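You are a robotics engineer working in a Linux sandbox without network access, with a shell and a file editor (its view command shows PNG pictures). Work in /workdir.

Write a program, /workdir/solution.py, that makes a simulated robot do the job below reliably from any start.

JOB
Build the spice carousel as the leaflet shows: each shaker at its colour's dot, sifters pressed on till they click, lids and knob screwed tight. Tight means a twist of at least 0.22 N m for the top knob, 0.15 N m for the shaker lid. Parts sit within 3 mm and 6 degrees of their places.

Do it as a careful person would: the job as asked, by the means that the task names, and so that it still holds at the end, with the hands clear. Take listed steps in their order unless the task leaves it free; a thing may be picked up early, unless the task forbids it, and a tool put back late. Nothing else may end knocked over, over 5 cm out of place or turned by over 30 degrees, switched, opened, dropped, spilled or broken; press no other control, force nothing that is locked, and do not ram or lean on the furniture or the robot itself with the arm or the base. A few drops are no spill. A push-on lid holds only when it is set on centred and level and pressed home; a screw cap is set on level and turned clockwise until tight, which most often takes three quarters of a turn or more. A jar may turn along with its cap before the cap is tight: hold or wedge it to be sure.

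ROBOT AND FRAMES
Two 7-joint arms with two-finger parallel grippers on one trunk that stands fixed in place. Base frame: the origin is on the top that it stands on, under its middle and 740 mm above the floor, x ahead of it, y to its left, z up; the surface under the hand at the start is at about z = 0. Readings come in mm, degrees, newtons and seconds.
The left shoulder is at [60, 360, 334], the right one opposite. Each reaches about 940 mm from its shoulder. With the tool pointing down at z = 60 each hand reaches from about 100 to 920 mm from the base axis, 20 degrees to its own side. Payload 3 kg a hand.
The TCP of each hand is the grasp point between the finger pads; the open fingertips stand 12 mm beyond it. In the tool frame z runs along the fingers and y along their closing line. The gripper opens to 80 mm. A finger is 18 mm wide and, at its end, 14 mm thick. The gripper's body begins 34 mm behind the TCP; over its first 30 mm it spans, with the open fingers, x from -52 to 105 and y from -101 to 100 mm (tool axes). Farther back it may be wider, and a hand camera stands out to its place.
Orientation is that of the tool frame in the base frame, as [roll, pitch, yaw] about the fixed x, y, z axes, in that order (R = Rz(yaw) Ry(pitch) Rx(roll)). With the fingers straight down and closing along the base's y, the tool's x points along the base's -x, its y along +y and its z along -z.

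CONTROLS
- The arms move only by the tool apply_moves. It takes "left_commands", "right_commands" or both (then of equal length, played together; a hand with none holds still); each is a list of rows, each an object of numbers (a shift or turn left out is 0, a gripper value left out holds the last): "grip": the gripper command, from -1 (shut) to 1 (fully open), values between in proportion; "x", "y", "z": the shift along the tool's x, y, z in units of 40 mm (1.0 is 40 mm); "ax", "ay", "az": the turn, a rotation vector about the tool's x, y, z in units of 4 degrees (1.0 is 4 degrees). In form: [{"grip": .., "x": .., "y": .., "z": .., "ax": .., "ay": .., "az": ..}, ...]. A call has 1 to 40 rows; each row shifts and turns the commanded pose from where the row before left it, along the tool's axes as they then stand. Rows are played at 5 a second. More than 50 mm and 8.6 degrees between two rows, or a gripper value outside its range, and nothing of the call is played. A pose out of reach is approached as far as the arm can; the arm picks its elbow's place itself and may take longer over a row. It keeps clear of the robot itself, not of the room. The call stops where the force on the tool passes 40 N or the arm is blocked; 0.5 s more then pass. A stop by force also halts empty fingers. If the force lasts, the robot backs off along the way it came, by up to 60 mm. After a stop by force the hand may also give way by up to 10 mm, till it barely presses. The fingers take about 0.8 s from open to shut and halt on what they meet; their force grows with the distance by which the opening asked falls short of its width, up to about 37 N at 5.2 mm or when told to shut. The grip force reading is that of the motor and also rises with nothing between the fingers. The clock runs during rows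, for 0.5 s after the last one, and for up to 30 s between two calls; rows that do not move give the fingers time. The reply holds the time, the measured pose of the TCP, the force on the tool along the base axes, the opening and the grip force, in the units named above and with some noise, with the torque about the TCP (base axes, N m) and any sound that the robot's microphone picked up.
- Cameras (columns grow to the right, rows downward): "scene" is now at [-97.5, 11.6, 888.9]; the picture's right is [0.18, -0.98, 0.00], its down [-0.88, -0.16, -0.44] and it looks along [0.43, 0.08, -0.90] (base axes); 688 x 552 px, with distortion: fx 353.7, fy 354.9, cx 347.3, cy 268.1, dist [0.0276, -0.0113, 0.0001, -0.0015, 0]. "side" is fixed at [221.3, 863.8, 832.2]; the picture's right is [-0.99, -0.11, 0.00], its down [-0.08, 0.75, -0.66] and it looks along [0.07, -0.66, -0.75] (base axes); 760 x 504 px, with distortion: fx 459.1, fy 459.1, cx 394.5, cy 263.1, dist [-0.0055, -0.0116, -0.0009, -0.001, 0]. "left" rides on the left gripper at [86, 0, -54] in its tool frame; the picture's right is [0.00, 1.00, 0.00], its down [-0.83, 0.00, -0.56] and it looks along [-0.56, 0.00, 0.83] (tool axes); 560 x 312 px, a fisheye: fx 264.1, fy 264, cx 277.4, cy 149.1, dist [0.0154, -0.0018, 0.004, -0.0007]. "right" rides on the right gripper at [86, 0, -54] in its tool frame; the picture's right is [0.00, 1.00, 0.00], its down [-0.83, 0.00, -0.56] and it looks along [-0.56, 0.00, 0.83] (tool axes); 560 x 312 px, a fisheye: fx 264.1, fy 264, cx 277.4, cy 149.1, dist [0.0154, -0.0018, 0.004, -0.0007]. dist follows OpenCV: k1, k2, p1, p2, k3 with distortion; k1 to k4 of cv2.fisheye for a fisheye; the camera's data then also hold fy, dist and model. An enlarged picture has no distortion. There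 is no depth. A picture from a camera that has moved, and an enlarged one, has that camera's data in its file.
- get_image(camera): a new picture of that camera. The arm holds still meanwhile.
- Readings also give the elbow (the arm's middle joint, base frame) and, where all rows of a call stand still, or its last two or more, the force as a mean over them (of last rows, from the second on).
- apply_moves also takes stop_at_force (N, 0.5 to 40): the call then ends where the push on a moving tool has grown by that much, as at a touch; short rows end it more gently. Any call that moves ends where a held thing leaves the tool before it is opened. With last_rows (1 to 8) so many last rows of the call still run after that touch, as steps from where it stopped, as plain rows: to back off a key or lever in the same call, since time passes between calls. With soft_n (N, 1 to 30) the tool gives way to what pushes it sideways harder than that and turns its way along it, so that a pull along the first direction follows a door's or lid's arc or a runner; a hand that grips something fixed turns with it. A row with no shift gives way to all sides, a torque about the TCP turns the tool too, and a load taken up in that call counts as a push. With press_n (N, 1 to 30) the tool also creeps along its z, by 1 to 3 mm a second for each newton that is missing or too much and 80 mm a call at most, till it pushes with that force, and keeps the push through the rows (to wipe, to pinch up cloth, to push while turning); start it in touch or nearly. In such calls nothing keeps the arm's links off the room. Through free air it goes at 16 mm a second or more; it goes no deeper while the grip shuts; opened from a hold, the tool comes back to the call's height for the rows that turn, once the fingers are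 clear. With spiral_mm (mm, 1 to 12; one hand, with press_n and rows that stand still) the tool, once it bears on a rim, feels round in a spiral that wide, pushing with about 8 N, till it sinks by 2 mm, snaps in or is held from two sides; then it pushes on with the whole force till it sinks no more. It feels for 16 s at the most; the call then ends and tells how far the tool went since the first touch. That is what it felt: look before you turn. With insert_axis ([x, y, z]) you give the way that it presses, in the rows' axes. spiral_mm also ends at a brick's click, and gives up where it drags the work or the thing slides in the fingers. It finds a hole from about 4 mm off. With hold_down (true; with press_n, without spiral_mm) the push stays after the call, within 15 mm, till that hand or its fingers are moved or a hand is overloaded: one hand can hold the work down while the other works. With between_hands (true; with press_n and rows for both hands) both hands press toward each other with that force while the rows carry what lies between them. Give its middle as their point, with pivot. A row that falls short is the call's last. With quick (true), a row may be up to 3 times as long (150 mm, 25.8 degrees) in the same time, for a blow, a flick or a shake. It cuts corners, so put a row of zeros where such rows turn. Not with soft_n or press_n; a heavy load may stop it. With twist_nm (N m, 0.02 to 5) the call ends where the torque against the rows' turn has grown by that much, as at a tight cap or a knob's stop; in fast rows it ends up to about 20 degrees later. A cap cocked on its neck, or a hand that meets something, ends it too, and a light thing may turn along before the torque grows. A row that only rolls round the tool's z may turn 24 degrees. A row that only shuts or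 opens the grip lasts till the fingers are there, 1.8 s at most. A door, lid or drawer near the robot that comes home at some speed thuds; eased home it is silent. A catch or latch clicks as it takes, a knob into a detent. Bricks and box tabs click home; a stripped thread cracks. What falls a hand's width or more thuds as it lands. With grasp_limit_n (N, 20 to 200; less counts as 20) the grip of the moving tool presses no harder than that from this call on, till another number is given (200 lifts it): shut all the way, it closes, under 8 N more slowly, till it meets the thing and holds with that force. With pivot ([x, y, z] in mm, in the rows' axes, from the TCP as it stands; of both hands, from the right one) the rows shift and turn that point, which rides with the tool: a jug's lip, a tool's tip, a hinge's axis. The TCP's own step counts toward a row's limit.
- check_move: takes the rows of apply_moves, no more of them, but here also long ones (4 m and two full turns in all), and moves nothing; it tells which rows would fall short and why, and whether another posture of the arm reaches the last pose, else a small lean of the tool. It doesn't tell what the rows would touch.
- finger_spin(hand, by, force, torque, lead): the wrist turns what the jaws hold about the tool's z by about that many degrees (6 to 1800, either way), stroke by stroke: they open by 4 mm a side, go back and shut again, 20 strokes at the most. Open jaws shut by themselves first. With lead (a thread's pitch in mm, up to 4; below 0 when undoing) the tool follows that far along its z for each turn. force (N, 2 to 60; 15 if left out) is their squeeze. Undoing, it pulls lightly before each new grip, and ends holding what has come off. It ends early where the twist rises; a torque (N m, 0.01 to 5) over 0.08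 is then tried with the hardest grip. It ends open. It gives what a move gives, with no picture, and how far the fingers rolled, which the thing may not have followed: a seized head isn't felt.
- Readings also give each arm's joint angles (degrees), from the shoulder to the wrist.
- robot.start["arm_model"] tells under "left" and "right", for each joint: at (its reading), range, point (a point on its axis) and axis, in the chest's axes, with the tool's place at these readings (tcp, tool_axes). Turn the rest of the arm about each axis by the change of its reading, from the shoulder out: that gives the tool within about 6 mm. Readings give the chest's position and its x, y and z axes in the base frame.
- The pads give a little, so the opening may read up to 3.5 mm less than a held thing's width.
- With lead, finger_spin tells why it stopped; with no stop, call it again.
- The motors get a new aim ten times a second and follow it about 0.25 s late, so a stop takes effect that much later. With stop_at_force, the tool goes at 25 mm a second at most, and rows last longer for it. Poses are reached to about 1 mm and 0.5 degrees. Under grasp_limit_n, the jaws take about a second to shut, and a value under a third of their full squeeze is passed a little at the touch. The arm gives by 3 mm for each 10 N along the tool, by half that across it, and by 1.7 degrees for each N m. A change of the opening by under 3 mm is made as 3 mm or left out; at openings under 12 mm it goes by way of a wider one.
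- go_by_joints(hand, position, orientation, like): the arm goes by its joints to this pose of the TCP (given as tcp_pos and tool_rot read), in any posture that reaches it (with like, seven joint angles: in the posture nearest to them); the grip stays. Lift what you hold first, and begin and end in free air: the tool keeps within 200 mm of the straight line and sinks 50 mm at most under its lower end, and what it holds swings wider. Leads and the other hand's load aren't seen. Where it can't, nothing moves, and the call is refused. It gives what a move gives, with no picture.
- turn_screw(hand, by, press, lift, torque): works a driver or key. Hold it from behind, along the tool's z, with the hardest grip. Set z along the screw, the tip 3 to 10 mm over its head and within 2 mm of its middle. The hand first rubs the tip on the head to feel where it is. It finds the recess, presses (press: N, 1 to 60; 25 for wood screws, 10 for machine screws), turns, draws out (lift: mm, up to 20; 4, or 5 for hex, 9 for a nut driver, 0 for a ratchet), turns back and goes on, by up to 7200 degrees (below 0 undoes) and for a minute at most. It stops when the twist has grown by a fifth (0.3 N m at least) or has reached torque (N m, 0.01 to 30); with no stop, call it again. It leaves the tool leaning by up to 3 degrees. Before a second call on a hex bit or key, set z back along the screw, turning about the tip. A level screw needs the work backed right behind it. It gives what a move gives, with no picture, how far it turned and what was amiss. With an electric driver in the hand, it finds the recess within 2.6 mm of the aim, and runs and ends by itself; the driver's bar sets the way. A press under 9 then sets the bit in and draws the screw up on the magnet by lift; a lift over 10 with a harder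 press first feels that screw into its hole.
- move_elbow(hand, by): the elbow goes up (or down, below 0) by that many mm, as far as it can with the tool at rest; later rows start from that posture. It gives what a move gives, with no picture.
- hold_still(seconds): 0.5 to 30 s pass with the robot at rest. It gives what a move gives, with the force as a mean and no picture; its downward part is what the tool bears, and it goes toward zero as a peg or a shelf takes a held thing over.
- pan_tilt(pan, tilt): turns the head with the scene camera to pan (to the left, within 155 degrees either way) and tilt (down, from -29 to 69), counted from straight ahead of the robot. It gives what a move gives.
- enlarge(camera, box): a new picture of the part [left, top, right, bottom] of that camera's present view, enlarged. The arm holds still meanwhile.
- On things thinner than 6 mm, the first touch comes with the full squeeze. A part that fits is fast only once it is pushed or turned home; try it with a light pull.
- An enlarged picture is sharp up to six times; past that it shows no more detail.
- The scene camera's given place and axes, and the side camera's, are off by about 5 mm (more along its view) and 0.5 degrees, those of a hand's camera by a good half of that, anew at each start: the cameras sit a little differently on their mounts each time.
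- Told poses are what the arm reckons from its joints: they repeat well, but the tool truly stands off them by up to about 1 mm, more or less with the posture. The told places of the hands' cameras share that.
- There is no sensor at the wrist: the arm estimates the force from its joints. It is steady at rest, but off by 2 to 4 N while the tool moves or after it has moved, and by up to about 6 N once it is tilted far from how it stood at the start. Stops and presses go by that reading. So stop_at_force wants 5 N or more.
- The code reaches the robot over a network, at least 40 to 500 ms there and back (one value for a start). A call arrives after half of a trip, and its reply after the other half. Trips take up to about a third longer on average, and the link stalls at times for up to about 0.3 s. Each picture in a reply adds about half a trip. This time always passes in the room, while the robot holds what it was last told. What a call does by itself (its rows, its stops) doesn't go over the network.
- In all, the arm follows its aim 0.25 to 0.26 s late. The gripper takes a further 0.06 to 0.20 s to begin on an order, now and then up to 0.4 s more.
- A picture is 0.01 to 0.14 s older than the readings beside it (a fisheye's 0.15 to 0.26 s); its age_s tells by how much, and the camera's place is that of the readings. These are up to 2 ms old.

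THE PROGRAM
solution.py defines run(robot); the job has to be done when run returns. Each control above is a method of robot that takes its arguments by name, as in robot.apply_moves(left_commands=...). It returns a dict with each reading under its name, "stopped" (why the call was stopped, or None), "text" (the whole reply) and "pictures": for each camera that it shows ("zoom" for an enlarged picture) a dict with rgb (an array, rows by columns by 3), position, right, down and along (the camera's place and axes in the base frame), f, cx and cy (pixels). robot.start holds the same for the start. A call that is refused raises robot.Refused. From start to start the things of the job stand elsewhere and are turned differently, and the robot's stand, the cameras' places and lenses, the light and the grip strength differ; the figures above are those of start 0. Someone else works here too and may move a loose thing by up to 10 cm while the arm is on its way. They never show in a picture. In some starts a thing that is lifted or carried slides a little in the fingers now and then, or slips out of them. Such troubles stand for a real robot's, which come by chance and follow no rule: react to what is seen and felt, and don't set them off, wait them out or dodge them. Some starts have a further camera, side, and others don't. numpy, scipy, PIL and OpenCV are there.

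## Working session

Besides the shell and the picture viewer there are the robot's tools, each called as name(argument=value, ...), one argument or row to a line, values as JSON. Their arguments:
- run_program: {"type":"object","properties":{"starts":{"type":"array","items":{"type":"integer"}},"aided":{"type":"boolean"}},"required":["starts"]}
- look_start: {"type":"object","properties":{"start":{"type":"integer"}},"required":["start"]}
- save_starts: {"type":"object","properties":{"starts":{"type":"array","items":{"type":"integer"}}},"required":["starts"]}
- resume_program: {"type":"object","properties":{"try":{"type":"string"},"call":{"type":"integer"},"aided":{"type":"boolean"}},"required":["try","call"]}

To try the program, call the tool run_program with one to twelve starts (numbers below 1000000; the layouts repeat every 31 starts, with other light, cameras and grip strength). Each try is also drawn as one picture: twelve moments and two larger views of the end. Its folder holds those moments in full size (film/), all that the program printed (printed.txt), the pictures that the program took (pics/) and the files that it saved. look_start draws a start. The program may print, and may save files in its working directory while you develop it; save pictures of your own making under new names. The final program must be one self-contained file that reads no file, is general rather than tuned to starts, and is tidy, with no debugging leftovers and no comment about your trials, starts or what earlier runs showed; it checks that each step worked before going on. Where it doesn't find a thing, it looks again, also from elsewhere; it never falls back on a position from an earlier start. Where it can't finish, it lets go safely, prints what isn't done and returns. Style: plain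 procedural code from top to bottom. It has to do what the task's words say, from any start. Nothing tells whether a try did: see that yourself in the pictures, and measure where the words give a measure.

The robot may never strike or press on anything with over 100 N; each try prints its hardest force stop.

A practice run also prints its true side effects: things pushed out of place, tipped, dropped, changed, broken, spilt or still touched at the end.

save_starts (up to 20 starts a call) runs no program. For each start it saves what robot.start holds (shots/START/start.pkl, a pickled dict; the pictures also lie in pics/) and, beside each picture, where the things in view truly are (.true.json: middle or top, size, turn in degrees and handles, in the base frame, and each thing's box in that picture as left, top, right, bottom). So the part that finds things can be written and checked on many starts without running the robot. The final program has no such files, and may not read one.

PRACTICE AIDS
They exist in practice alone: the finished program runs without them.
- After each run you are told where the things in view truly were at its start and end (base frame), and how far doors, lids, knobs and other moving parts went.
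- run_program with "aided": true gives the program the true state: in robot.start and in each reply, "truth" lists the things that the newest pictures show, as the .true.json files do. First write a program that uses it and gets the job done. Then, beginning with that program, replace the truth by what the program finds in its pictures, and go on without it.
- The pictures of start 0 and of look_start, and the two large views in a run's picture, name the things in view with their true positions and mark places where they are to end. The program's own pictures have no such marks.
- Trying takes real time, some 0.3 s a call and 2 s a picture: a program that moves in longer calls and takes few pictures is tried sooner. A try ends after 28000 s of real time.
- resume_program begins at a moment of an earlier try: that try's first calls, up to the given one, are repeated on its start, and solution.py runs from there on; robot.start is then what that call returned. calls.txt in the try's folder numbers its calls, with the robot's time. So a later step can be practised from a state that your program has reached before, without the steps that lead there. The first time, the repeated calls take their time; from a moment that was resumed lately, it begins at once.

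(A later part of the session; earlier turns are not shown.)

```bash
cd /workdir && cat src/p0*.py src/p1*.py
```

```text
"""Builds the spice carousel: foot, glide ring, rack, sleeve, knob, shakers, sifters, lids.

Lengths are mm and angles degrees. A pose is a 4 x 4 matrix in the base frame; a part's own
frame lies in the middle of its underside.
"""
import functools
import itertools

import cv2
import numpy as np
from scipy import ndimage
from scipy.optimize import least_squares
from scipy.spatial.transform import Rotation

HANDS = ('left', 'right')

# Each part as upright prisms: (half the straight side, corner radius, bottom, top).
BODY = {
    'foot': [(0, 64, 0, 14.3), (0, 5, 14.3, 143), (0, 4, 143, 156)],
    'ring': [(0, 26, 0, 9)],
    'rack': [(0, 107.8, 0, 30), (0, 15, 30, 62)],
    'sleeve': [(0, 13, 0, 60)],
    'knob': [(0, 17, 0, 24)],
    'shaker': [(15.5, 6.5, 0, 58), (0, 18, 58, 75.5), (0, 15, 75.5, 83)],
    'sifter': [(0, 18, 0, 10)],
    'lid': [(0, 21.8, 0, 24.8)],
}
# Round edges that show in pictures: (radius, height).
RIMS = {
    'foot': [(63.3, 12.9), (61.5, 14.3), (63.7, 1)],
    'ring': [(26, 8.1), (25.1, 9), (5.3, 8.1), (6.1, 9), (26, 0.7)],
    'rack': [(107.8, 30), (14.9, 61.3), (14.1, 62.1), (5.5, 61.3), (6.3, 62.1)],
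    'sleeve': [(13, 59.2), (12.1, 60), (5.5, 59.2), (6.3, 60), (13, 0.7)],
    'knob': [(17, 22.8), (15.7, 24.1), (17, 0.8)],
    'shaker': [(14.9, 82.3), (14.2, 83.1), (12.5, 83.1), (18, 74.7), (16.8, 75.8), (18, 63.2)],
    'sifter': [(18, 8.7), (16.8, 10), (18, 0.5), (2, 10)],
    'lid': [(21.6, 23.9), (20.5, 24.8), (21.8, 0.5)],
}
# Colours on circles round a part's axis: (radius, height, brightness, warmth) against the table's.
# Large parts come first, as a piece of one may look like a small one. A third circle needs the exact place.
LOOKS = {
    'rack': [(40, 30, (0.6, 2.6), (0.45, 1.3))],
    'foot': [(45, 14.3, (0.6, 2.0), (0.1, 0.45))],
    'shaker': [(6, 76, (0.2, 2.4), (0.45, 4)), (16, 75, (0.6, 3.5), (0.05, 1.2))],
    'ring': [(18, 9, (1.25, 3.5), (0.1, 0.45)), (9, 9, (1.25, 3.5), (0.1, 0.45)), (23, 9, (1.25, 3.5), (0.1, 0.45))],
    'lid': [(14, 24.8, (0, 0.5), (-4, 4)), (18.5, 24.8, (0, 0.5), (-4, 4))],
    'sleeve': [(9.5, 60, (0, 0.5), (-4, 4))],
    'sifter': [(5, 10, (1.25, 3.5), (0.1, 0.45)), (14.5, 10, (1.25, 3.5), (0.1, 0.45)), (0.3, 10, (0, 1.1), (-4, 4))],
    'knob': [(10, 24, (0.45, 2.6), (0, 0.5)), (5, 24, (0.45, 2.6), (0, 0.5)), (0.3, 24, (0.65, 3), (-0.1, 0.5))],
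}
RADIUS = {kind: 1.414 * prisms[0][0] + prisms[0][1] for kind, prisms in BODY.items()}
HEIGHT = {kind: prisms[-1][3] for kind, prisms in BODY.items()}
SYMMETRY = dict.fromkeys(BODY, 0) | {'shaker': 90, 'rack': 72}
# The spices' colours: of a label's bands against its white, and of a dot against the rack's wood.
BANDS = {'paprika': (0.93, 0.5, 0.05), 'oregano': (0.18, 0.6, 0.12), 'garlic': (0.93, 0.81, 0.05),
         'chilli': (0.75, 0.13, 0.08), 'cumin': (0.44, 0.27, 0.08)}
DOTS = {'paprika': (1.11, 0.71, 0.2), 'oregano': (0.29, 0.82, 0.33), 'garlic': (1.15, 1.11, 0.18),
        'chilli': (0.93, 0.29, 0.33), 'cumin': (0.56, 0.42, 0.26)}
COUNT = dict.fromkeys(BODY, 1) | {'shaker': 5, 'sifter': 5, 'lid': 5}

# Where the fingers take each part: (height, width).
GRIP = {'foot': (128, 10), 'ring': (13.5, 51), 'rack': (58, 29.5), 'sleeve': (54, 25), 'knob': (16, 33.5),
        'shaker': (76, 35.5), 'sifter': (14.5, 35.5), 'lid': (22, 43)}
# The parts that can come to lie on their sides, and how far along them the fingers then take them.
LYING_GRIP = {'shaker': 78.5, 'sleeve': 54, 'lid': 29, 'knob': 28.5}
# The leaflet's steps in their order. For each part: the one that bears it, the height of its seat
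# on that, how far above the seat it first meets something, how far above it may be let go, and the
# leans that suit the hand. For threads: pitch, length in degrees, twist to apply, longest stroke.
SLIGHT, OUTWARDS = (0, -12, 12, -25, 25), (12, 20, 28)
ANY_LEAN, RIGHTING = SLIGHT + (-35, 31, -45, 45, -50), (25, 31, -45, -50, 12, -35)
FIT = {
    'ring': dict(on='foot', seat=14.3, meets=142, rests=122, leans=SLIGHT),
    'rack': dict(on='foot', seat=23.3, meets=133, rests=50, leans=SLIGHT),
    'sleeve': dict(on='rack', seat=62, meets=71, rests=0, leans=SLIGHT),
    'knob': dict(on='sleeve', seat=60, meets=11.5, rests=8, leans=(0, 12),
                 pitch=1.25, thread=2160, torque=0.38, stroke=240),
    'shaker': dict(on='rack', seat=6, meets=24, rests=0, leans=OUTWARDS),
    'sifter': dict(on='shaker', seat=75.5, meets=7.5, rests=3, leans=OUTWARDS),
    'lid': dict(on='sifter', seat=-11, meets=21, rests=4.4, leans=OUTWARDS,
                pitch=2.5, thread=540, torque=0.28, stroke=100),
}
POCKET_RADIUS, DOT_RADIUS = 66.1, 98.4
SHOULDER = 63.2                              # of a shaker, below its neck
LEAFLET_SLOPE = 61
ELBOW_ROOM = 115                             # round a part, within which others may hinder the hand
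WRIST_GIVE, ARM_GIVE = 1.7, 0.3              # degrees for each N m, mm for each N
LOWEST_OVER_ROD = 125.5                      # of the TCP, with the palm clear of the rod's tip
PATIENCE = 1500                              # seconds, after which a step is not tried anew
TABLE_X, TABLE_Y = (-40, 820), (-700, 900)   # where parts are looked for
PARK = {'left': ((290, 700, 400), 240), 'right': ((430, -330, 400), 180)}

# The hand camera's nominal place in the tool frame.
CAMERA_PLACE, CAMERA_TURN = (86.4, 0, -54.35), (-34.25, 0, 90.08)

bot = {}      # the robot, its newest readings and what is known of the table
hands = {}    # for each hand: its arm, camera, commanded pose and what it holds
things = []   # the parts that have been found
room = []     # the walls, the leaflet and other fixed obstacles
trunk = []    # the robot's mast and the pillars of its arms


class Setback(Exception):
    """A step has not worked and has to be tried anew."""


# ---------------------------------------------------------------- geometry

def shift(x=0.0, y=0.0, z=0.0):
    pose = np.eye(4)
    pose[:3, 3] = x, y, z
    return pose


def turn(x=0.0, y=0.0, z=0.0):
    """The pose that turns by this rotation vector."""
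    pose = np.eye(4)
    pose[:3, :3] = cv2.Rodrigues(np.radians([x, y, z], dtype=float))[0]
    return pose


def pose_of(position, angles):
    pose = shift(*position)
    pose[:3, :3] = Rotation.from_euler('xyz', angles, degrees=True).as_matrix()
    return pose


def inverse(pose):
    back = np.eye(4)
    back[:3, :3] = pose[:3, :3].T
    back[:3, 3] = -pose[:3, 3] @ pose[:3, :3]
    return back


def carry(pose, points):
    """Points of the pose's own frame, in the frame that the pose is given in."""
    return np.asarray(points, float) @ pose[:3, :3].T + pose[:3, 3]


def rotation_vector(pose):
    return Rotation.from_matrix(pose[:3, :3]).as_rotvec(degrees=True)


def length(vectors):
    return np.sqrt(np.sum(np.square(vectors), axis=-1))


def unit(vectors):
    return vectors / (length(vectors)[..., None] + 1e-12)


def wrap(angle, period=360):
    return (angle + period / 2) % period - period / 2


def bearing(vector):
    return np.degrees(np.arctan2(vector[1], vector[0]))


def towards(angle):
    """Level unit vectors with these bearings."""
    angle = np.radians(angle)
    return np.stack([np.cos(angle), np.sin(angle), 0 * angle], -1)


def tilt_of(pose):
    return np.degrees(np.arccos(np.clip(pose[2, 2], -1, 1)))


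def has_fallen(pose):
    return tilt_of(pose) > 45


def upright(pose):
    return shift(*pose[:3, 3]) @ turn(z=bearing(pose[:3, 0]))


def middle_of(kind, pose):
    return carry(pose, [0, 0, HEIGHT[kind] / 2])


def lying_pose(kind, point, angle, roll):
    """A part on its side with its middle over the point and its top towards the angle."""
    half, radius = BODY[kind][0][:2]
    axis = shift(*point[:2], radius + half * np.abs(towards(roll)).sum()) @ turn(z=angle) @ turn(y=90)
    return axis @ turn(z=roll) @ shift(z=-HEIGHT[kind] / 2)


def spun(pose, centre, angle):
    """The pose, turned about the vertical through a point."""
    return shift(*centre[:2]) @ turn(z=angle) @ shift(-centre[0], -centre[1]) @ pose


def hand_pose(position, heading, lean=0.0):
    """Fingers down, the camera's side towards the heading and, with lean, lowered."""
    return shift(*position) @ turn(z=heading) @ turn(x=180) @ turn(y=-lean)


def heading_of(pose):
    return bearing(pose[:3, 1]) + 90


def lean_of(pose):
    return np.degrees(np.arctan2(-pose[2, 0], -pose[2, 2]))


def solid(pose, low, high, radius=0.0):
    """A box between two corners, its upright edges rounded outwards by the radius."""
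    low, high = np.array(low, float), np.array(high, float)
    return inverse(pose @ shift(*(low + high) / 2)), np.abs(high - low) / 2, radius


def part_solids(kind, pose):
    return [solid(pose, (-half, -half, bottom), (half, half, top), radius)
            for half, radius, bottom, top in BODY[kind]]


def distance(points, solids):
    """Each point's distance from the nearest solid, negative inside it."""
    nearest = np.full(np.shape(points)[:-1], 1e3)
    for into, half, radius in solids:
        out = np.abs(carry(into, points)) - half
        x, y, z = out[..., 0], out[..., 1], out[..., 2]
        side = np.hypot(np.maximum(x, 0), np.maximum(y, 0)) + np.minimum(np.maximum(x, y), 0) - radius
        away = np.hypot(np.maximum(side, 0), np.maximum(z, 0)) + np.minimum(np.maximum(side, z), 0)
        nearest = np.minimum(nearest, away)
    return nearest


def hand_boxes(gap):
    """The fingers, palm, cable box, camera and wrist as pairs of corners in the tool frame."""
    boxes = [((-23, -101, -46), (23, 101, -34)), ((-30, -101, -105), (30, 101, -46)),
             ((-52, -17, -82), (-30, 17, -45)), ((74, -17, -82), (104, 17, -52)),
             ((88, -17, -52), (96, 17, -50)), ((30, -10, -98), (82, 10, -68)),
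             ((-46, -92, -200), (46, 46, -105))]
    for side in (-1, 1):
        for thick, back, front in ((14, 0, 12), (19, -12, 0), (26, -34, -12)):
            boxes.append(((-9.5, side * gap / 2, back), (9.5, side * (gap / 2 + thick), front)))
    return boxes


def hand_solids(pose, gap):
    return [solid(pose, low, high) for low, high in hand_boxes(gap)]


def outline(half, radius, count):
    """Points and tangents round a square with rounded corners, or round a circle."""
    normal = towards((np.arange(count) + 0.5) * 360 / count)
    points, tangents = radius * normal + half * np.sign(normal), np.cross([0, 0, 1], normal)
    if half:
        sides = towards(np.arange(4) * 90.0).repeat(count, 0)
        along = np.cross([0, 0, 1], sides)
        steps = np.tile(np.linspace(-half, half, count), 4)[:, None]
        points = np.vstack([points, (half + radius) * sides + steps * along])
        tangents = np.vstack([tangents, along])
    return points, tangents
```

```bash
cd /workdir && cat src/p2*.py src/p3*.py
```

```text
# ---------------------------------------------------------------- measuring in pictures

def project(picture, points):
    seen = carry(inverse(picture['camera']), points)
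    return seen[..., :2] / np.maximum(seen[..., 2:], 1.0) * picture['f'] + picture['centre']


def sample(image, pixels):
    """The image's values at these pixels; zero outside."""
    flat = pixels.reshape(-1, 2).astype(np.float32)
    count = len(flat)
    flat = np.resize(flat, (count // 1000 + 1, 1000, 2))
    values = cv2.remap(image, flat, None, cv2.INTER_LINEAR)
    return values.reshape(flat.shape[0] * 1000, -1)[:count].reshape(pixels.shape[:-1] + image.shape[2:])


def inside(picture, pixels, border=3):
    size = np.array(picture['rgb'].shape[1::-1])
    return np.all((pixels > border) & (pixels < size - 1 - border), axis=-1)


def edge_field(rgb):
    """Edge strength with its direction as a doubled angle, so that either contrast counts alike."""
    smooth = cv2.GaussianBlur(np.sqrt(rgb.astype(np.float32) + 4), (0, 0), 1.0)
    across, down = cv2.Sobel(smooth, -1, 1, 0) / 8, cv2.Sobel(smooth, -1, 0, 1) / 8
    field = np.dstack([(across ** 2 - down ** 2).sum(2), (2 * across * down).sum(2)])
    return field / (np.sqrt(length(field))[..., None] + 1e-6)


def levelled(field):
    """The field with strong and faint edges brought near to each other."""
    return field / (length(field)[..., None] + 0.15)


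def doubled(normals):
    return np.stack([normals[..., 0] ** 2 - normals[..., 1] ** 2, 2 * normals[..., 0] * normals[..., 1]], -1)


def visible(picture, points, solids):
    """Which points lie in the picture with nothing between them and the camera."""
    way = picture['camera'][:3, 3] - points
    reach = np.minimum(1.2 * 1.19 ** np.arange(29), length(way)[:, None] - 30)
    along = points[:, None] + unit(way)[:, None] * reach[..., None]
    return inside(picture, project(picture, points)) & (distance(along, solids).min(1) > -0.45)


def part_edges(kind, eye):
    """Points and tangents of a part's edges as seen from the eye, all in its own frame."""
    pieces = []
    for radius, height in RIMS[kind]:
        points, tangents = outline(0, radius, int(np.clip(4 * radius, 12, 120)))
        pieces.append((points + [0, 0, height], tangents))
    for half, radius, bottom, top in BODY[kind]:
        if top - bottom > 11 and kind != 'rack':
            for side in (-1, 1):
                corner = half * np.sign(towards(bearing(eye) + side * 90))
                way = eye[:2] - corner[:2]
                graze = bearing(way) + side * np.degrees(np.arccos(radius / max(length(way), radius)))
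                heights = np.linspace(bottom + 2, top - 2, int(min(top - bottom, 60) / 1.5))[:, None]
                if length(way) > 1.5 * radius:
                    pieces.append((corner + radius * towards(graze) + heights * [0, 0, 1], 0 * heights + [0, 0, 1]))
    if kind == 'shaker':
        for height in (1.0, 58):
            points, tangents = outline(15.5, 6.5, 16)
            pieces.append((points + [0, 0, height], tangents))
        for height in (38, 48.7):
            points, tangents = outline(14, 8, 16)
            pieces.append((points[16:] + [0, 0, height], tangents[16:]))
    if kind == 'rack':
        for pocket in range(5):
            for (points, tangents), radius in ((outline(18.2, 5, 14), POCKET_RADIUS), (outline(0, 6.3, 12), DOT_RADIUS)):
                place = turn(z=72 * pocket) @ shift(radius, 0, 30)
                pieces.append((carry(place, points), tangents @ place[:3, :3].T))
    return np.vstack([piece[0] for piece in pieces]), np.vstack([piece[1] for piece in pieces])


def edges_in_view(picture, kind, pose, others=()):
    points, tangents = part_edges(kind, carry(inverse(pose), picture['camera'][:3, 3]))
    shown = visible(picture, carry(pose, points), part_solids(kind, pose) + picture['hand'] + list(others))
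    return points[shown], tangents[shown]


def image_edges(picture, pose, points, tangents):
    """Pixels and image normals of edge points."""
    pixels = project(picture, carry(pose, points))
    along = unit(project(picture, carry(pose, points + 0.05 * tangents)) - pixels)
    return pixels, along[:, ::-1] * [1, -1]


def agreement(picture, pose, edges):
    """From 0 to 1: how much of the edges shows where the pose has it."""
    if len(edges[0]) < 12:
        return 0.0
    pixels, normals = image_edges(picture, pose, *edges)
    field = sample(levelled(picture['field']), pixels)
    return float(np.mean(np.sum(field * doubled(normals), -1)))


def coarse_match(picture, edges, poses, axes, reach):
    """The best of the poses, each slid up to reach along the two axes, and its worth."""
    centre = carry(poses[0], edges[0].mean(0))
    scale = picture['f'] / length(centre - picture['camera'][:3, 3])
    step = max(reach / 14, 1.5 / scale)
    blurred = cv2.GaussianBlur(levelled(picture['field']), (0, 0), 0.5 * step * scale)
    steps = np.arange(-np.ceil(reach / step), np.ceil(reach / step) + 1) * step
    slides = np.array([pair for pair in itertools.product(steps, steps) if length(pair) <= reach + step]) @ axes
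    points, tangents = (values[::len(values) // 250 + 1] for values in edges)
    best = (-1, poses[0])
    for pose in poses:
        normals = image_edges(picture, pose, points, tangents)[1]
        pixels = project(picture, carry(pose, points) + slides[:, None])
        worth = np.sum(sample(blurred, pixels) * doubled(normals), -1).mean(1)
        if worth.max() > best[0]:
            best = (worth.max(), shift(*slides[worth.argmax()]) @ pose)
    return best[1], step


def nudged(pose, middle, change):
    """The pose shifted by the first three values and turned about the middle by the last three."""
    return shift(*(middle + change[:3])) @ turn(*change[3:]) @ shift(*-middle) @ pose


def refine(views, pose, freedom, start=1.0):
    """Draws the pose onto the edges of (picture, edges) pairs.

    Each row of freedom is a shift and turn by which the pose may plausibly be wrong;
    start is how far from their places the edges are first looked for.
    """
    middle = carry(pose, np.vstack([edges[0] for _, edges in views]).mean(0))
    freedom = np.array(freedom, float)
    amount = np.zeros(len(freedom))
    taps = np.linspace(-2.5, 2.5, 21)
    for width in np.r_[np.geomspace(start, 0.12, 9), 0.12, 0.12, 0.12]:
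        normal_matrix, pull = np.eye(len(amount)), -amount
        for picture, edges in views:
            now = nudged(pose, middle, amount @ freedom)
            pixels, normals = image_edges(picture, now, *edges)
            slopes = np.stack([np.sum((project(picture, carry(nudged(now, middle, 0.01 * row), edges[0])) - pixels)
                                      * normals, -1) / 0.01 for row in freedom], 1)
            spread = max(1.3, width * picture['f'] / length(middle - picture['camera'][:3, 3]))
            field = sample(picture['field'], pixels[:, None] + spread * taps[:, None] * normals[:, None])
            strength = np.maximum(2 * np.sum(field * doubled(normals)[:, None], -1) - length(field), 0)
            weights = strength ** 2 * np.exp(-taps ** 2 / 2)
            offsets = spread * (weights @ taps) / (weights.sum(1) + 1e-9)
            trust = weights.max(1) / (weights.max(1) + 0.12 ** 2) / (2 * spread) ** 2
            normal_matrix = normal_matrix + slopes.T @ (trust[:, None] * slopes)
            pull = pull + slopes.T @ (trust * offsets) * 1.4
        amount = amount + np.linalg.solve(normal_matrix, pull)
    return nudged(pose, middle, amount @ freedom)


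def resting_freedom(kind, pose):
    """The ways in which a part that rests on something level may be off."""
    rows = [[10, 0, 0, 0, 0, 0], [0, 10, 0, 0, 0, 0], [0, 0, 1, 0, 0, 0]]
    if SYMMETRY[kind]:
        rows.append([0, 0, 0, *10 * pose[:3, 2]])
    if has_fallen(pose):
        rows.append([0, 0, 0, 0, 0, 10])
    return rows


def match_part(picture, kind, guess, reach, swing=0, others=(), riders=()):
    """A resting part's pose within reach and swing of the guess, and how well it agrees.

    The other solids hide it from where they are; the riders move along with it.
    """
    def edges_at(pose):
        moved = [(into @ guess @ inverse(pose), half, radius) for into, half, radius in riders]
        return edges_in_view(picture, kind, pose, [*others, *moved])

    pose, edges = guess, edges_at(guess)
    for _ in range(3):
        if len(edges[0]) < 12:
            return guess, 0.0
        turns = np.linspace(-swing, swing, 2 * int(swing / max(reach / 8, 1.5) + 0.99) + 1)
        poses = [pose @ turn(z=angle) for angle in turns]
        pose, step = coarse_match(picture, edges, poses, np.eye(3)[:2], reach)
        edges = edges_at(pose)
        if reach < 6:
            break
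        reach, swing = 2 * step, min(swing, 6)
    if len(edges[0]) < 12:
        return guess, 0.0
    pose = refine([(picture, edges)], pose, resting_freedom(kind, guess), max(step, 0.5))
    return pose, agreement(picture, pose, edges)


# ---------------------------------------------------------------- talking to the robot

def call(control, **arguments):
    reply = getattr(bot['robot'], control)(**arguments)
    bot.update(reply)
    bot['heard'] += ''.join(line for line in reply['text'].splitlines() if line.startswith('heard'))
    return reply


def tool(hand):
    return pose_of(bot[hand + '_tcp_pos'], bot[hand + '_tool_rot'])


def gap_of(hand):
    return bot[hand + '_finger_gap']


def push_of(hand):
    """The force with which the tool bears down."""
    return bot[hand + '_wrist_force'][2]


def joints_of(hand):
    return np.array(bot[hand + '_joint angles'])


def set_up(robot):
    for store in (bot, hands, things, room, trunk):
        store.clear()
    bot.update(robot.start, robot=robot, heard='', head_error=np.eye(4), site=None, barred=[], last_seen=np.zeros(3))
    base, chest = np.eye(4), np.array(bot['chest position'], float)
    trunk.extend([solid(base, (0, 0, 0), (0, 0, 48), 49), solid(base, (-45, -26, 48), (45, 26, 88)),
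                  solid(base, (-110, -26, 88), (75, 26, 110)),
                  solid(shift(8, 0, 110) @ turn(y=-9), (0, 0, 0), (0, 0, 520), 18)])
    for hand in HANDS:
        model = bot['arm_model'][hand]
        flange = shift(*(chest + model['tcp']))
        flange[:3, :3] = Rotation.from_matrix(np.transpose(model['tool_axes'])).as_matrix()
        hands[hand] = dict(at=np.array(model['at']), limits=np.array(model['range']), flange=flange,
                           points=chest + model['point'], axes=unit(np.array(model['axis'])),
                           shoulder=chest + model['point'][0], lens=robot.start['pictures'][hand],
                           mount=np.zeros(6), aim=tool(hand), load=None)
        hands[hand]['parked'] = arm_solids(hand, posture(hand, hand_pose(*PARK[hand]))[0])
        pillar = shift(*hands[hand]['shoulder'][:2]) @ shift(-5)
        trunk.extend([solid(pillar, (0, 0, 0), (0, 0, 140), 114), solid(pillar, (0, 0, 140), (0, 0, 400), 95)])


def forward(hand, joints):
    """The tool's pose at these joint angles, and a point and the axis of each joint."""
    arm = hands[hand]
    turns = Rotation.from_rotvec(arm['axes'] * (joints - arm['at'])[:, None], degrees=True).as_matrix()
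    pose, points, axes = np.eye(4), np.zeros((7, 3)), np.zeros((7, 3))
    for index in range(7):
        points[index] = carry(pose, arm['points'][index])
        axes[index] = pose[:3, :3] @ arm['axes'][index]
        pose[:3, :3] = pose[:3, :3] @ turns[index]
        pose[:3, 3] = points[index] - pose[:3, :3] @ arm['points'][index]
    return pose @ arm['flange'], points, axes


def posture(hand, pose, near=None):
    """Joint angles for a pose with the elbow up, and the degrees left to the nearest joint limit."""
    arm = hands[hand]
    if near is None:
        swing = bearing(pose[:3, 3] - arm['shoulder'])
        roll = np.sign(arm['axes'][6, 2]) * wrap(heading_of(pose) - swing - 180)
        near = [np.sign(arm['axes'][0, 2]) * swing, 10, 0, 120, 0, 50, roll]
    joints, free = np.array(near, float), [0, 1, 3, 4, 5, 6]
    for _ in range(30):
        now, points, axes = forward(hand, joints)
        error = np.r_[pose[:3, 3] - now[:3, 3], 300 * cv2.Rodrigues(pose[:3, :3] @ now[:3, :3].T)[0].ravel()]
        if length(error) < 0.5:
            middle = arm['limits'][6].mean()
            joints[6] = middle + wrap(joints[6] - middle)
            spare = np.minimum(joints - arm['limits'][:, 0], arm['limits'][:, 1] - joints)
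            return joints, min(spare.min(), (joints[3] - 40) / 2)
        slopes = np.r_[np.cross(axes, now[:3, 3] - points).T, 300 * axes.T][:, free]
        step = np.degrees(np.linalg.solve(slopes.T @ slopes + 100 * np.eye(6), slopes.T @ error))
        joints[free] += step * min(1, 25 / np.abs(step).max())
    return joints, -90.0


def arm_solids(hand, joints):
    pose, points, axes = forward(hand, joints)
    links = [(points[1] - 80 * axes[1], points[1] + 80 * axes[1], 95), (points[1], points[2], 85),
             (points[3] - 60 * axes[3], points[3] + 60 * axes[3], 80), (points[3], points[4], 75),
             (points[4], carry(pose, [0, 0, -200]), 70), (carry(pose, [0, 0, -150]), carry(pose, [0, 0, -40]), 110)]
    solids = []
    for start, end, radius in links:
        way = end - start
        along = shift(*start) @ turn(z=bearing(way)) @ turn(y=bearing([way[2], length(way[:2])]))
        solids.append(solid(along, (0, 0, -55), (0, 0, length(way) + 55), radius))
    return solids


def blend(start, goal, share):
    pose = start @ turn(*share * rotation_vector(inverse(start) @ goal))
    pose[:3, 3] += share * (goal[:3, 3] - start[:3, 3])
    return pose


def rows_through(start, poses, stride):
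    rows = []
    for goal in poses:
        step = inverse(start) @ goal
        count = int(max(length(step[:3, 3]) / stride, length(rotation_vector(step)) / 8.3)) + 1
        stations = [blend(start, goal, index / count) for index in range(count + 1)]
        for before, after in zip(stations, stations[1:]):
            step = inverse(before) @ after
            values = np.r_[step[:3, 3] / 40, rotation_vector(step) / 4]
            rows.append(dict(zip(('x', 'y', 'z', 'ax', 'ay', 'az'), values.tolist())))
        start = goal
    return rows


def note_aim(hand, meant):
    """Keeps track of the pose from which the next rows will start."""
    now = tool(hand)
    off = inverse(meant) @ now
    settled = length(off[:3, 3]) < 0.9 and length(rotation_vector(off)) < 0.3 and not bot['stopped']
    hands[hand]['aim'] = blend(meant, now, 0.35) if settled else now


def move(hand, poses, gap=None, stride=48, rest=0, **options):
    """Leads the tool through the poses and rests for some rows; tells why it stopped, or None."""
    start = hands[hand]['aim']
    rows = rows_through(start, poses, stride) + [{'z': 0.0} for _ in range(rest)]
    if gap is not None:
        rows = rows or [{}]
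        rows[0]['grip'] = float(np.clip(gap / 40 - 1, -1, 1))
    for first in range(0, len(rows), 40):
        if 'out of reach' in call('apply_moves', **{hand + '_commands': rows[first:first + 40]}, **options)['text']:
            bot['stopped'] = 'out of reach'
            bot['barred'].append((hand, tool(hand)))
        if bot['stopped']:
            break
    note_aim(hand, poses[-1] if poses else start)
    return bot['stopped']


def picture_from(shot, camera, solids):
    return dict(rgb=shot['rgb'], camera=camera, f=shot['f'], centre=np.array([shot['cx'], shot['cy']]),
                field=edge_field(shot['rgb']), hand=solids)


def told_camera(shot):
    camera = shift(*shot['position'])
    camera[:3, :3] = Rotation.from_matrix(np.c_[shot['right'], shot['down'], shot['along']]).as_matrix()
    return camera


def mounted_camera(pose, told, mount):
    """A hand camera's true pose, from the tool's pose, the told axes and the mount's error."""
    axes = inverse(pose) @ told
    axes[:3, 3] = 0
    return pose @ shift(*(CAMERA_PLACE + mount[:3])) @ turn(*mount[3:]) @ axes


def snap(hand, point, radius):
    """An enlarged picture from a hand's camera of what lies within the radius of a point."""
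    pose, lens = tool(hand), hands[hand]['lens']
    seen = carry(inverse(pose @ pose_of(CAMERA_PLACE, CAMERA_TURN)), point)
    size = np.array(lens['rgb'].shape[1::-1])
    middle = [lens['cx'], lens['cy']] + lens['f'] * np.arctan2(length(seen[:2]), seen[2]) * unit(seen[:2])
    half = np.clip(lens['f'] * np.arcsin(min(radius / length(seen), 0.95)), 46, size[0] / 2)
    low = np.clip(middle - half, 0, np.maximum(size - 2 * half, 0))
    box = np.r_[low, np.minimum(low + 2 * half, size)].astype(int).tolist()
    shot = call('enlarge', camera=hand, box=box)['pictures']['zoom']
    told = told_camera(shot)
    picture = picture_from(shot, mounted_camera(pose, told, hands[hand]['mount']), hand_solids(pose, gap_of(hand)))
    return dict(picture, tool=pose, told=told)


def scene_snap(point, radius):
    """An enlarged picture from the head of what lies within the radius of a point."""
    lens = bot['robot'].start['pictures']['scene']
    seen = carry(inverse(told_camera(lens)), point)
    size = np.array(lens['rgb'].shape[1::-1])
    middle = [lens['cx'], lens['cy']] + lens['f'] * seen[:2] / seen[2]
    half = np.minimum(lens['f'] * radius / seen[2] * size / size[1], size / 2)
    low = np.clip(middle - half, 0, size - 2 * half)
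    shot = call('enlarge', camera='scene', box=np.r_[low, low + 2 * half].astype(int).tolist())['pictures']['zoom']
    return picture_from(shot, bot['head_error'] @ told_camera(shot), [])
```

```bash
cd /workdir && cat src/p4*.py
```

```text
# ---------------------------------------------------------------- finding things

def plan_view(picture, height, step=1.0):
    """The picture redrawn on a level plane: colours, what is in view, and each cell's place."""
    x, y = np.meshgrid(np.arange(*TABLE_X, 20.0), np.arange(*TABLE_Y, 20.0), indexing='ij')
    shown = inside(picture, project(picture, np.dstack([x, y, 0 * x + height])))
    if not shown.any():
        shown[0, 0] = True
    x, y = np.meshgrid(np.arange(x[shown].min() - 20, x[shown].max() + 20, step),
                       np.arange(y[shown].min() - 20, y[shown].max() + 20, step), indexing='ij')
    places = np.dstack([x, y, 0 * x + height])
    pixels = project(picture, places).astype(np.float32)
    scale = picture['f'] / max(picture['camera'][2, 3] - height, 50)
    smooth = cv2.GaussianBlur(picture['rgb'], (0, 0), max(0.3, 0.35 * scale * step))
    colours = cv2.remap(smooth, pixels, None, cv2.INTER_LINEAR, borderMode=cv2.BORDER_REPLICATE)
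    return colours, inside(picture, pixels), places


def round_edges(view, radius):
    """Places in a plan view round which an edge runs at this radius."""
    field, shown, places = view
    span = np.arange(-int(radius + 4), int(radius + 4) + 1)
    offsets = np.dstack(np.meshgrid(span, span)).astype(np.float32)
    band = np.exp(-((length(offsets) - radius) / (1 + radius / 70)) ** 2 / 2)
    kernel = doubled(unit(offsets)) * (band / band.sum())[..., None]
    worth = sum(cv2.filter2D(field[..., part] * shown, -1, kernel[..., part], borderType=cv2.BORDER_CONSTANT)
                for part in (0, 1))
    peaks = (worth == cv2.dilate(worth, np.ones((15, 15)))) & (worth > 0.27)
    return places[peaks][np.argsort(-worth[peaks])[:12]]


def colours_at(picture, points):
    pixels = project(picture, points)
    return sample(picture['rgb'], pixels)[inside(picture, pixels)].astype(float) + 2


def colour_round(picture, pose, radius, height):
    """The median colour on a circle round a part's axis."""
    colours = colours_at(picture, carry(pose, outline(0, radius, 36)[0] + [0, 0, height]))
    return np.median(colours, 0) if len(colours) else np.ones(3)


def tint(colours):
    """Red against green and green against blue, as logarithms."""
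    return -np.diff(np.log(colours), axis=-1)


def table_colour(picture):
    """The commonest colour on the bluish side of what lies where the table is."""
    colours, shown, _ = plan_view(picture, 0, 6.0)
    colours = colours[shown].astype(float) + 2
    colours = colours[colours.max(1) > 35]
    if len(colours) < 20:
        return np.full(3, 128.0)
    warmth = tint(colours).sum(1)
    return np.median(colours[warmth <= np.percentile(warmth, 25)], 0)


def like_table(colours, table):
    brightness = np.log(colours.mean(-1) / table.mean())
    return (length(tint(colours) - tint(table)) < 0.1) & (brightness > -1.0) & (brightness < 0.45)


def bare_share(picture, pose, radius, table):
    """The share of a circle on the table that shows the table's colour."""
    colours = colours_at(picture, carry(pose, outline(0, radius, 36)[0]))
    return like_table(colours, table).mean() if len(colours) else 0.0


def looks_like(picture, circles, pose, table):
    for radius, height, brightness, warmth in circles:
        colour = colour_round(picture, pose, radius, height)
        if not (brightness[0] < colour.mean() / table.mean() < brightness[1]
                and warmth[0] < np.sum(tint(colour) - tint(table)) < warmth[1]):
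            return False
    return True


def spice_of(colour, known):
    """The spice with this colour, or None if none is near it."""
    name = min(known, key=lambda name: length(colour - known[name]))
    return name if length(colour - known[name]) < 0.25 else None


def read_label(picture, pose, screens):
    """The spice of a shaker, by the label that faces the camera; None if that is hidden."""
    face = pose @ turn(z=90 * round(bearing(carry(inverse(pose), picture['camera'][:3, 3])) / 90))
    bands, white = (carry(face, list(itertools.product([22], range(-12, 13), heights)))
                    for heights in ((33, 35, 51.5, 53.5), (39.5, 40.5, 46.5, 47.5)))
    if not visible(picture, np.vstack([bands, white]), screens + picture['hand']).all():
        return None
    return spice_of(np.median(colours_at(picture, bands), 0) / np.percentile(colours_at(picture, white), 75, 0), BANDS)


def read_dots(picture, pose, screens):
    """For each spice, the number of the rack's pocket with its dot; None if one is not clear."""
    dots = [pose @ turn(z=72 * pocket) @ shift(DOT_RADIUS, 0, 30) for pocket in range(5)]
    if not visible(picture, np.array([dot[:3, 3] for dot in dots]), screens + picture['hand']).all():
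        return None
    names = [spice_of(colour_round(picture, dot, 3, 0) / colour_round(picture, dot, 8.3, 0), DOTS) for dot in dots]
    return {name: pocket for pocket, name in enumerate(names)} if set(names) == set(DOTS) else None


def covered(picture, solids, margin=0.0):
    """A mask of the pixels in which the solids show."""
    mask = np.zeros(picture['rgb'].shape[:2], np.uint8)
    round_about = outline(0, 1, 24)[0]
    for into, half, radius in solids:
        rim = (radius + margin) * round_about + np.sign(round_about) * half
        corners = carry(inverse(into), np.vstack([rim + [0, 0, half[2]], rim - [0, 0, half[2]]]))
        corners = corners[carry(inverse(picture['camera']), corners)[:, 2] > 15]
        if len(corners):
            cv2.fillConvexPoly(mask, cv2.convexHull(project(picture, corners).astype(np.int32)), 1)
    return mask


def solids_of(some):
    return [piece for thing in some for piece in part_solids(thing['kind'], thing['pose'])]


def top_of(kind, pose):
    return carry(pose, [0, 0, RIMS[kind][0][1]])


def scan(picture, screens):
    """The parts that stand on the table in a picture, where no screen hides it."""
    table, hidden, found = table_colour(picture), covered(picture, screens), []
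    for kind, circles in LOOKS.items():
        if kind not in due():
            continue
        radius, height = RIMS[kind][0]
        colours, shown, places = plan_view(picture, height)
        for place in round_edges((levelled(edge_field(colours)), shown, places), radius):
            guess, others = shift(*place[:2]), solids_of(found)
            if (sample(hidden, project(picture, guess[:3, 3])) or not looks_like(picture, circles[:2], guess, table)
                    or bare_share(picture, guess, 1.15 * RADIUS[kind] + 10, table) < 0.25
                    or distance(guess[:3, 3] + [0, 0, 5], others) < RADIUS[kind] - 6
                    or not visible(picture, place[None], others)[0]):
                continue
            pose, worth = match_part(picture, kind, guess, 22 if kind == 'lid' else 4, SYMMETRY[kind] / 2, others)
            rim = carry(pose, outline(0, min(1.25 * radius, 35), 12)[0] + [0, 0, height])
            if worth > 0.5 and inside(picture, project(picture, rim)).all() and looks_like(picture, circles[2:], pose, table):
                found.append(dict(kind=kind, pose=pose, blur=length(place - picture['camera'][:3, 3]) / worth))
    return found


def strange_patches(picture, hidden):
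    """(mask, place) for each patch of a part's size that is neither hidden nor the table."""
    colours, table = cv2.GaussianBlur(picture['rgb'], (0, 0), 1.2) + 2.0, table_colour(picture)
    strange = (length(tint(colours) - tint(table)) > 0.1) | (colours.mean(-1) < 0.4 * table.mean())
    labels, count = ndimage.label(ndimage.binary_opening(strange & ~hidden, iterations=5))
    camera, patches = picture['camera'], []
    for mask in (labels == label for label in range(1, count + 1)):
        pixels = np.argwhere(mask)[:, ::-1]
        way = camera[:3, :3] @ np.r_[(pixels.mean(0) - picture['centre']) / picture['f'], 1]
        depth = (20 - camera[2, 3]) / way[2]
        if 450 < mask.sum() * (depth / picture['f']) ** 2 < 8000 and inside(picture, pixels, 1).all():
            patches.append((mask, camera[:3, 3] + depth * way))
    return patches


def scan_fallen(picture, kinds, screens):
    """The parts of these kinds that lie on their sides in a picture, where no screen hides it."""
    def overlap(kind, pose):
        shape = (covered(picture, part_solids(kind, pose)) > 0) & ~hidden
        return (shape & patch).sum() / (shape | patch).sum()

    hidden, found = covered(picture, screens, 3) > 0, []
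    for patch, place in strange_patches(picture, hidden) if kinds else ():
        fits = []
        for kind in kinds:
            guesses = [lying_pose(kind, place, angle, roll)
                       for angle in range(0, 360, 12) for roll in range(0, SYMMETRY[kind] or 1, 23)]
            for guess in sorted(guesses, key=lambda guess: -overlap(kind, guess))[:len(guesses) // 5]:
                pose, worth = match_part(picture, kind, guess, 14, 0, screens)
                fits.append((worth * overlap(kind, pose), kind, pose))
        worth, kind, pose = max(fits, key=lambda fit: fit[0])
        if worth > 0.35:
            found.append(dict(kind=kind, pose=pose, blur=length(place - picture['camera'][:3, 3]) / worth))
    return found


def loose(kind=None):
    return [thing for thing in things if not thing['fitted'] and kind in (None, thing['kind'])]


def fitted(kind=None):
    return [thing for thing in things if thing['fitted'] and kind in (None, thing['kind'])]


def base_part():
    """The fitted part by which the carousel is best seen."""
    return (fitted('rack') or fitted('foot'))[0]


def due():
    """The kinds of parts that are still to be fitted, in the leaflet's order."""
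    return [kind for kind in ('foot', *FIT) if len(fitted(kind)) < COUNT[kind]]


def forget(thing):
    things[:] = [other for other in things if other is not thing]


def lose_sight_of(thing):
    bot['last_seen'] = place_of(thing) * [1, 1, 0]
    forget(thing)


def place_of(thing):
    """Where a thing stands or, if it has fallen over, where its middle lies."""
    return middle_of(thing['kind'], thing['pose']) if has_fallen(thing['pose']) else thing['pose'][:3, 3]


def apart(point, other):
    """The level distance between points."""
    return length((np.asarray(point) - other)[..., :2])


def missing(known):
    """The kinds of which the known things hold too few."""
    return [kind for kind in COUNT if sum(thing['kind'] == kind for thing in known) < COUNT[kind]]


def fallen():
    return [thing for thing in loose() if has_fallen(thing['pose'])]


def note_found(new):
    """Puts a thing in the list, in the stead of those that it overlaps unless they were seen better."""
    (x, y, _), limits = place_of(new), bot['table']
    rivals = [old for old in loose()
              if apart(place_of(old), place_of(new)) < 0.75 * (RADIUS[old['kind']] + RADIUS[new['kind']])]
    if (x < limits['back'] and limits['right'] < y < limits['left']
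            and all(new['blur'] < 1.5 * old['blur'] for old in rivals)):
        for old in rivals:
            forget(old)
        things.append(dict(new, fitted=False, seen=bot['time_s']))


def take_in(picture):
    """Brings the list of loose things up to date with a picture."""
    table = table_colour(picture)
    for old in loose():
        radius, height = RIMS[old['kind']][0]
        if (inside(picture, project(picture, top_of(old['kind'], old['pose'])), 12)
                and bare_share(picture, old['pose'] @ shift(z=height), 0.6 * radius, table) > 0.75):
            lose_sight_of(old)
    screens = room + trunk + picture['hand']
    for new in scan(picture, screens + solids_of(fitted())):
        note_found(new)
    standing = [thing for thing in things if not has_fallen(thing['pose'])]
    kinds = [kind for kind in missing(standing) if kind in LYING_GRIP and bot['site'] is not None]
    for new in scan_fallen(picture, kinds, screens + solids_of(standing)):
        note_found(new)


def find_leaflet(picture):
    """The pose of the bright sheet that leans at the back of the table."""
    def border(inset):
        up, across = np.linspace(10, 250, 16), np.linspace(inset - 210, 210 - inset, 24)
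        return np.vstack([np.c_[0 * across + inset, across], np.c_[up, 0 * up + across[0]],
                          np.c_[up, 0 * up + across[-1]]]) @ np.eye(3)[:2]

    light = np.log(cv2.GaussianBlur(picture['rgb'].min(2).astype(np.float32), (0, 0), 1) + 20)
    slides = np.array(list(itertools.product(range(400, 700, 6), range(-300, 600, 6), [10])), float)
    best = (-9, None)
    for yaw in range(-12, 13, 2):
        pose = turn(z=yaw) @ turn(y=-LEAFLET_SLOPE)
        inner, outer = (sample(light, project(picture, carry(pose, border(inset)) + slides[:, None]))
                        for inset in (6, -6))
        worth = np.clip(inner - outer, -0.4, 0.4).mean(1)
        if worth.max() > best[0]:
            best = (worth.max(), shift(*slides[worth.argmax()]) @ pose)
    return best[1]


def map_room(picture):
    """Notes the bare table, and the walls and the leaflet as obstacles."""
    colours, shown, places = plan_view(picture, 0, 5.0)
    bare = ndimage.binary_opening(like_table(colours + 2.0, table_colour(picture)) & shown, iterations=3)
    back = places[bare.sum(1) > 30, 0, 0].max()
    right, left = places[0, bare.sum(0) > 30, 1][[0, -1]]
    bot['table'] = dict(back=back, right=right, left=left, places=places[::4, ::4].reshape(-1, 3),
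                        bare=5 * ndimage.distance_transform_edt(bare)[::4, ::4].ravel())
    room[:] = [solid(np.eye(4), (back, -1500, 0), (back + 100, 1500, 1200)),
               solid(np.eye(4), (-500, right - 140, 0), (1000, right - 40, 1200)),
               solid(find_leaflet(picture), (-4, -214, -40), (300, 214, 3))]


def map_clutter(picture, parts):
    """Notes as an obstacle whatever stands along the back wall and is none of the parts."""
    colours, shown, places = plan_view(picture, 0, 5.0)
    table, eye, known = bot['table'], picture['camera'][:3, 3], solids_of(parts) + room[2:] + trunk
    strange = (shown & ~like_table(colours + 2.0, table_colour(picture)) & (places[..., 0] < table['back'] - 10)
               & (places[..., 1] > table['right'] + 15) & (places[..., 1] < table['left'] - 15)
               & (sample(covered(picture, known, 10), project(picture, places)) == 0))
    labels, count = ndimage.label(ndimage.binary_opening(strange, iterations=5))
    for patch in (places[labels == label] for label in range(1, count + 1)):
        low, high = patch.min(0), patch.max(0)
        if high[0] > table['back'] - 60:
            room.append(solid(np.eye(4), low, high + [0, 0, eye[2] * (high[0] - low[0]) / (high[0] - eye[0])], 4))
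```

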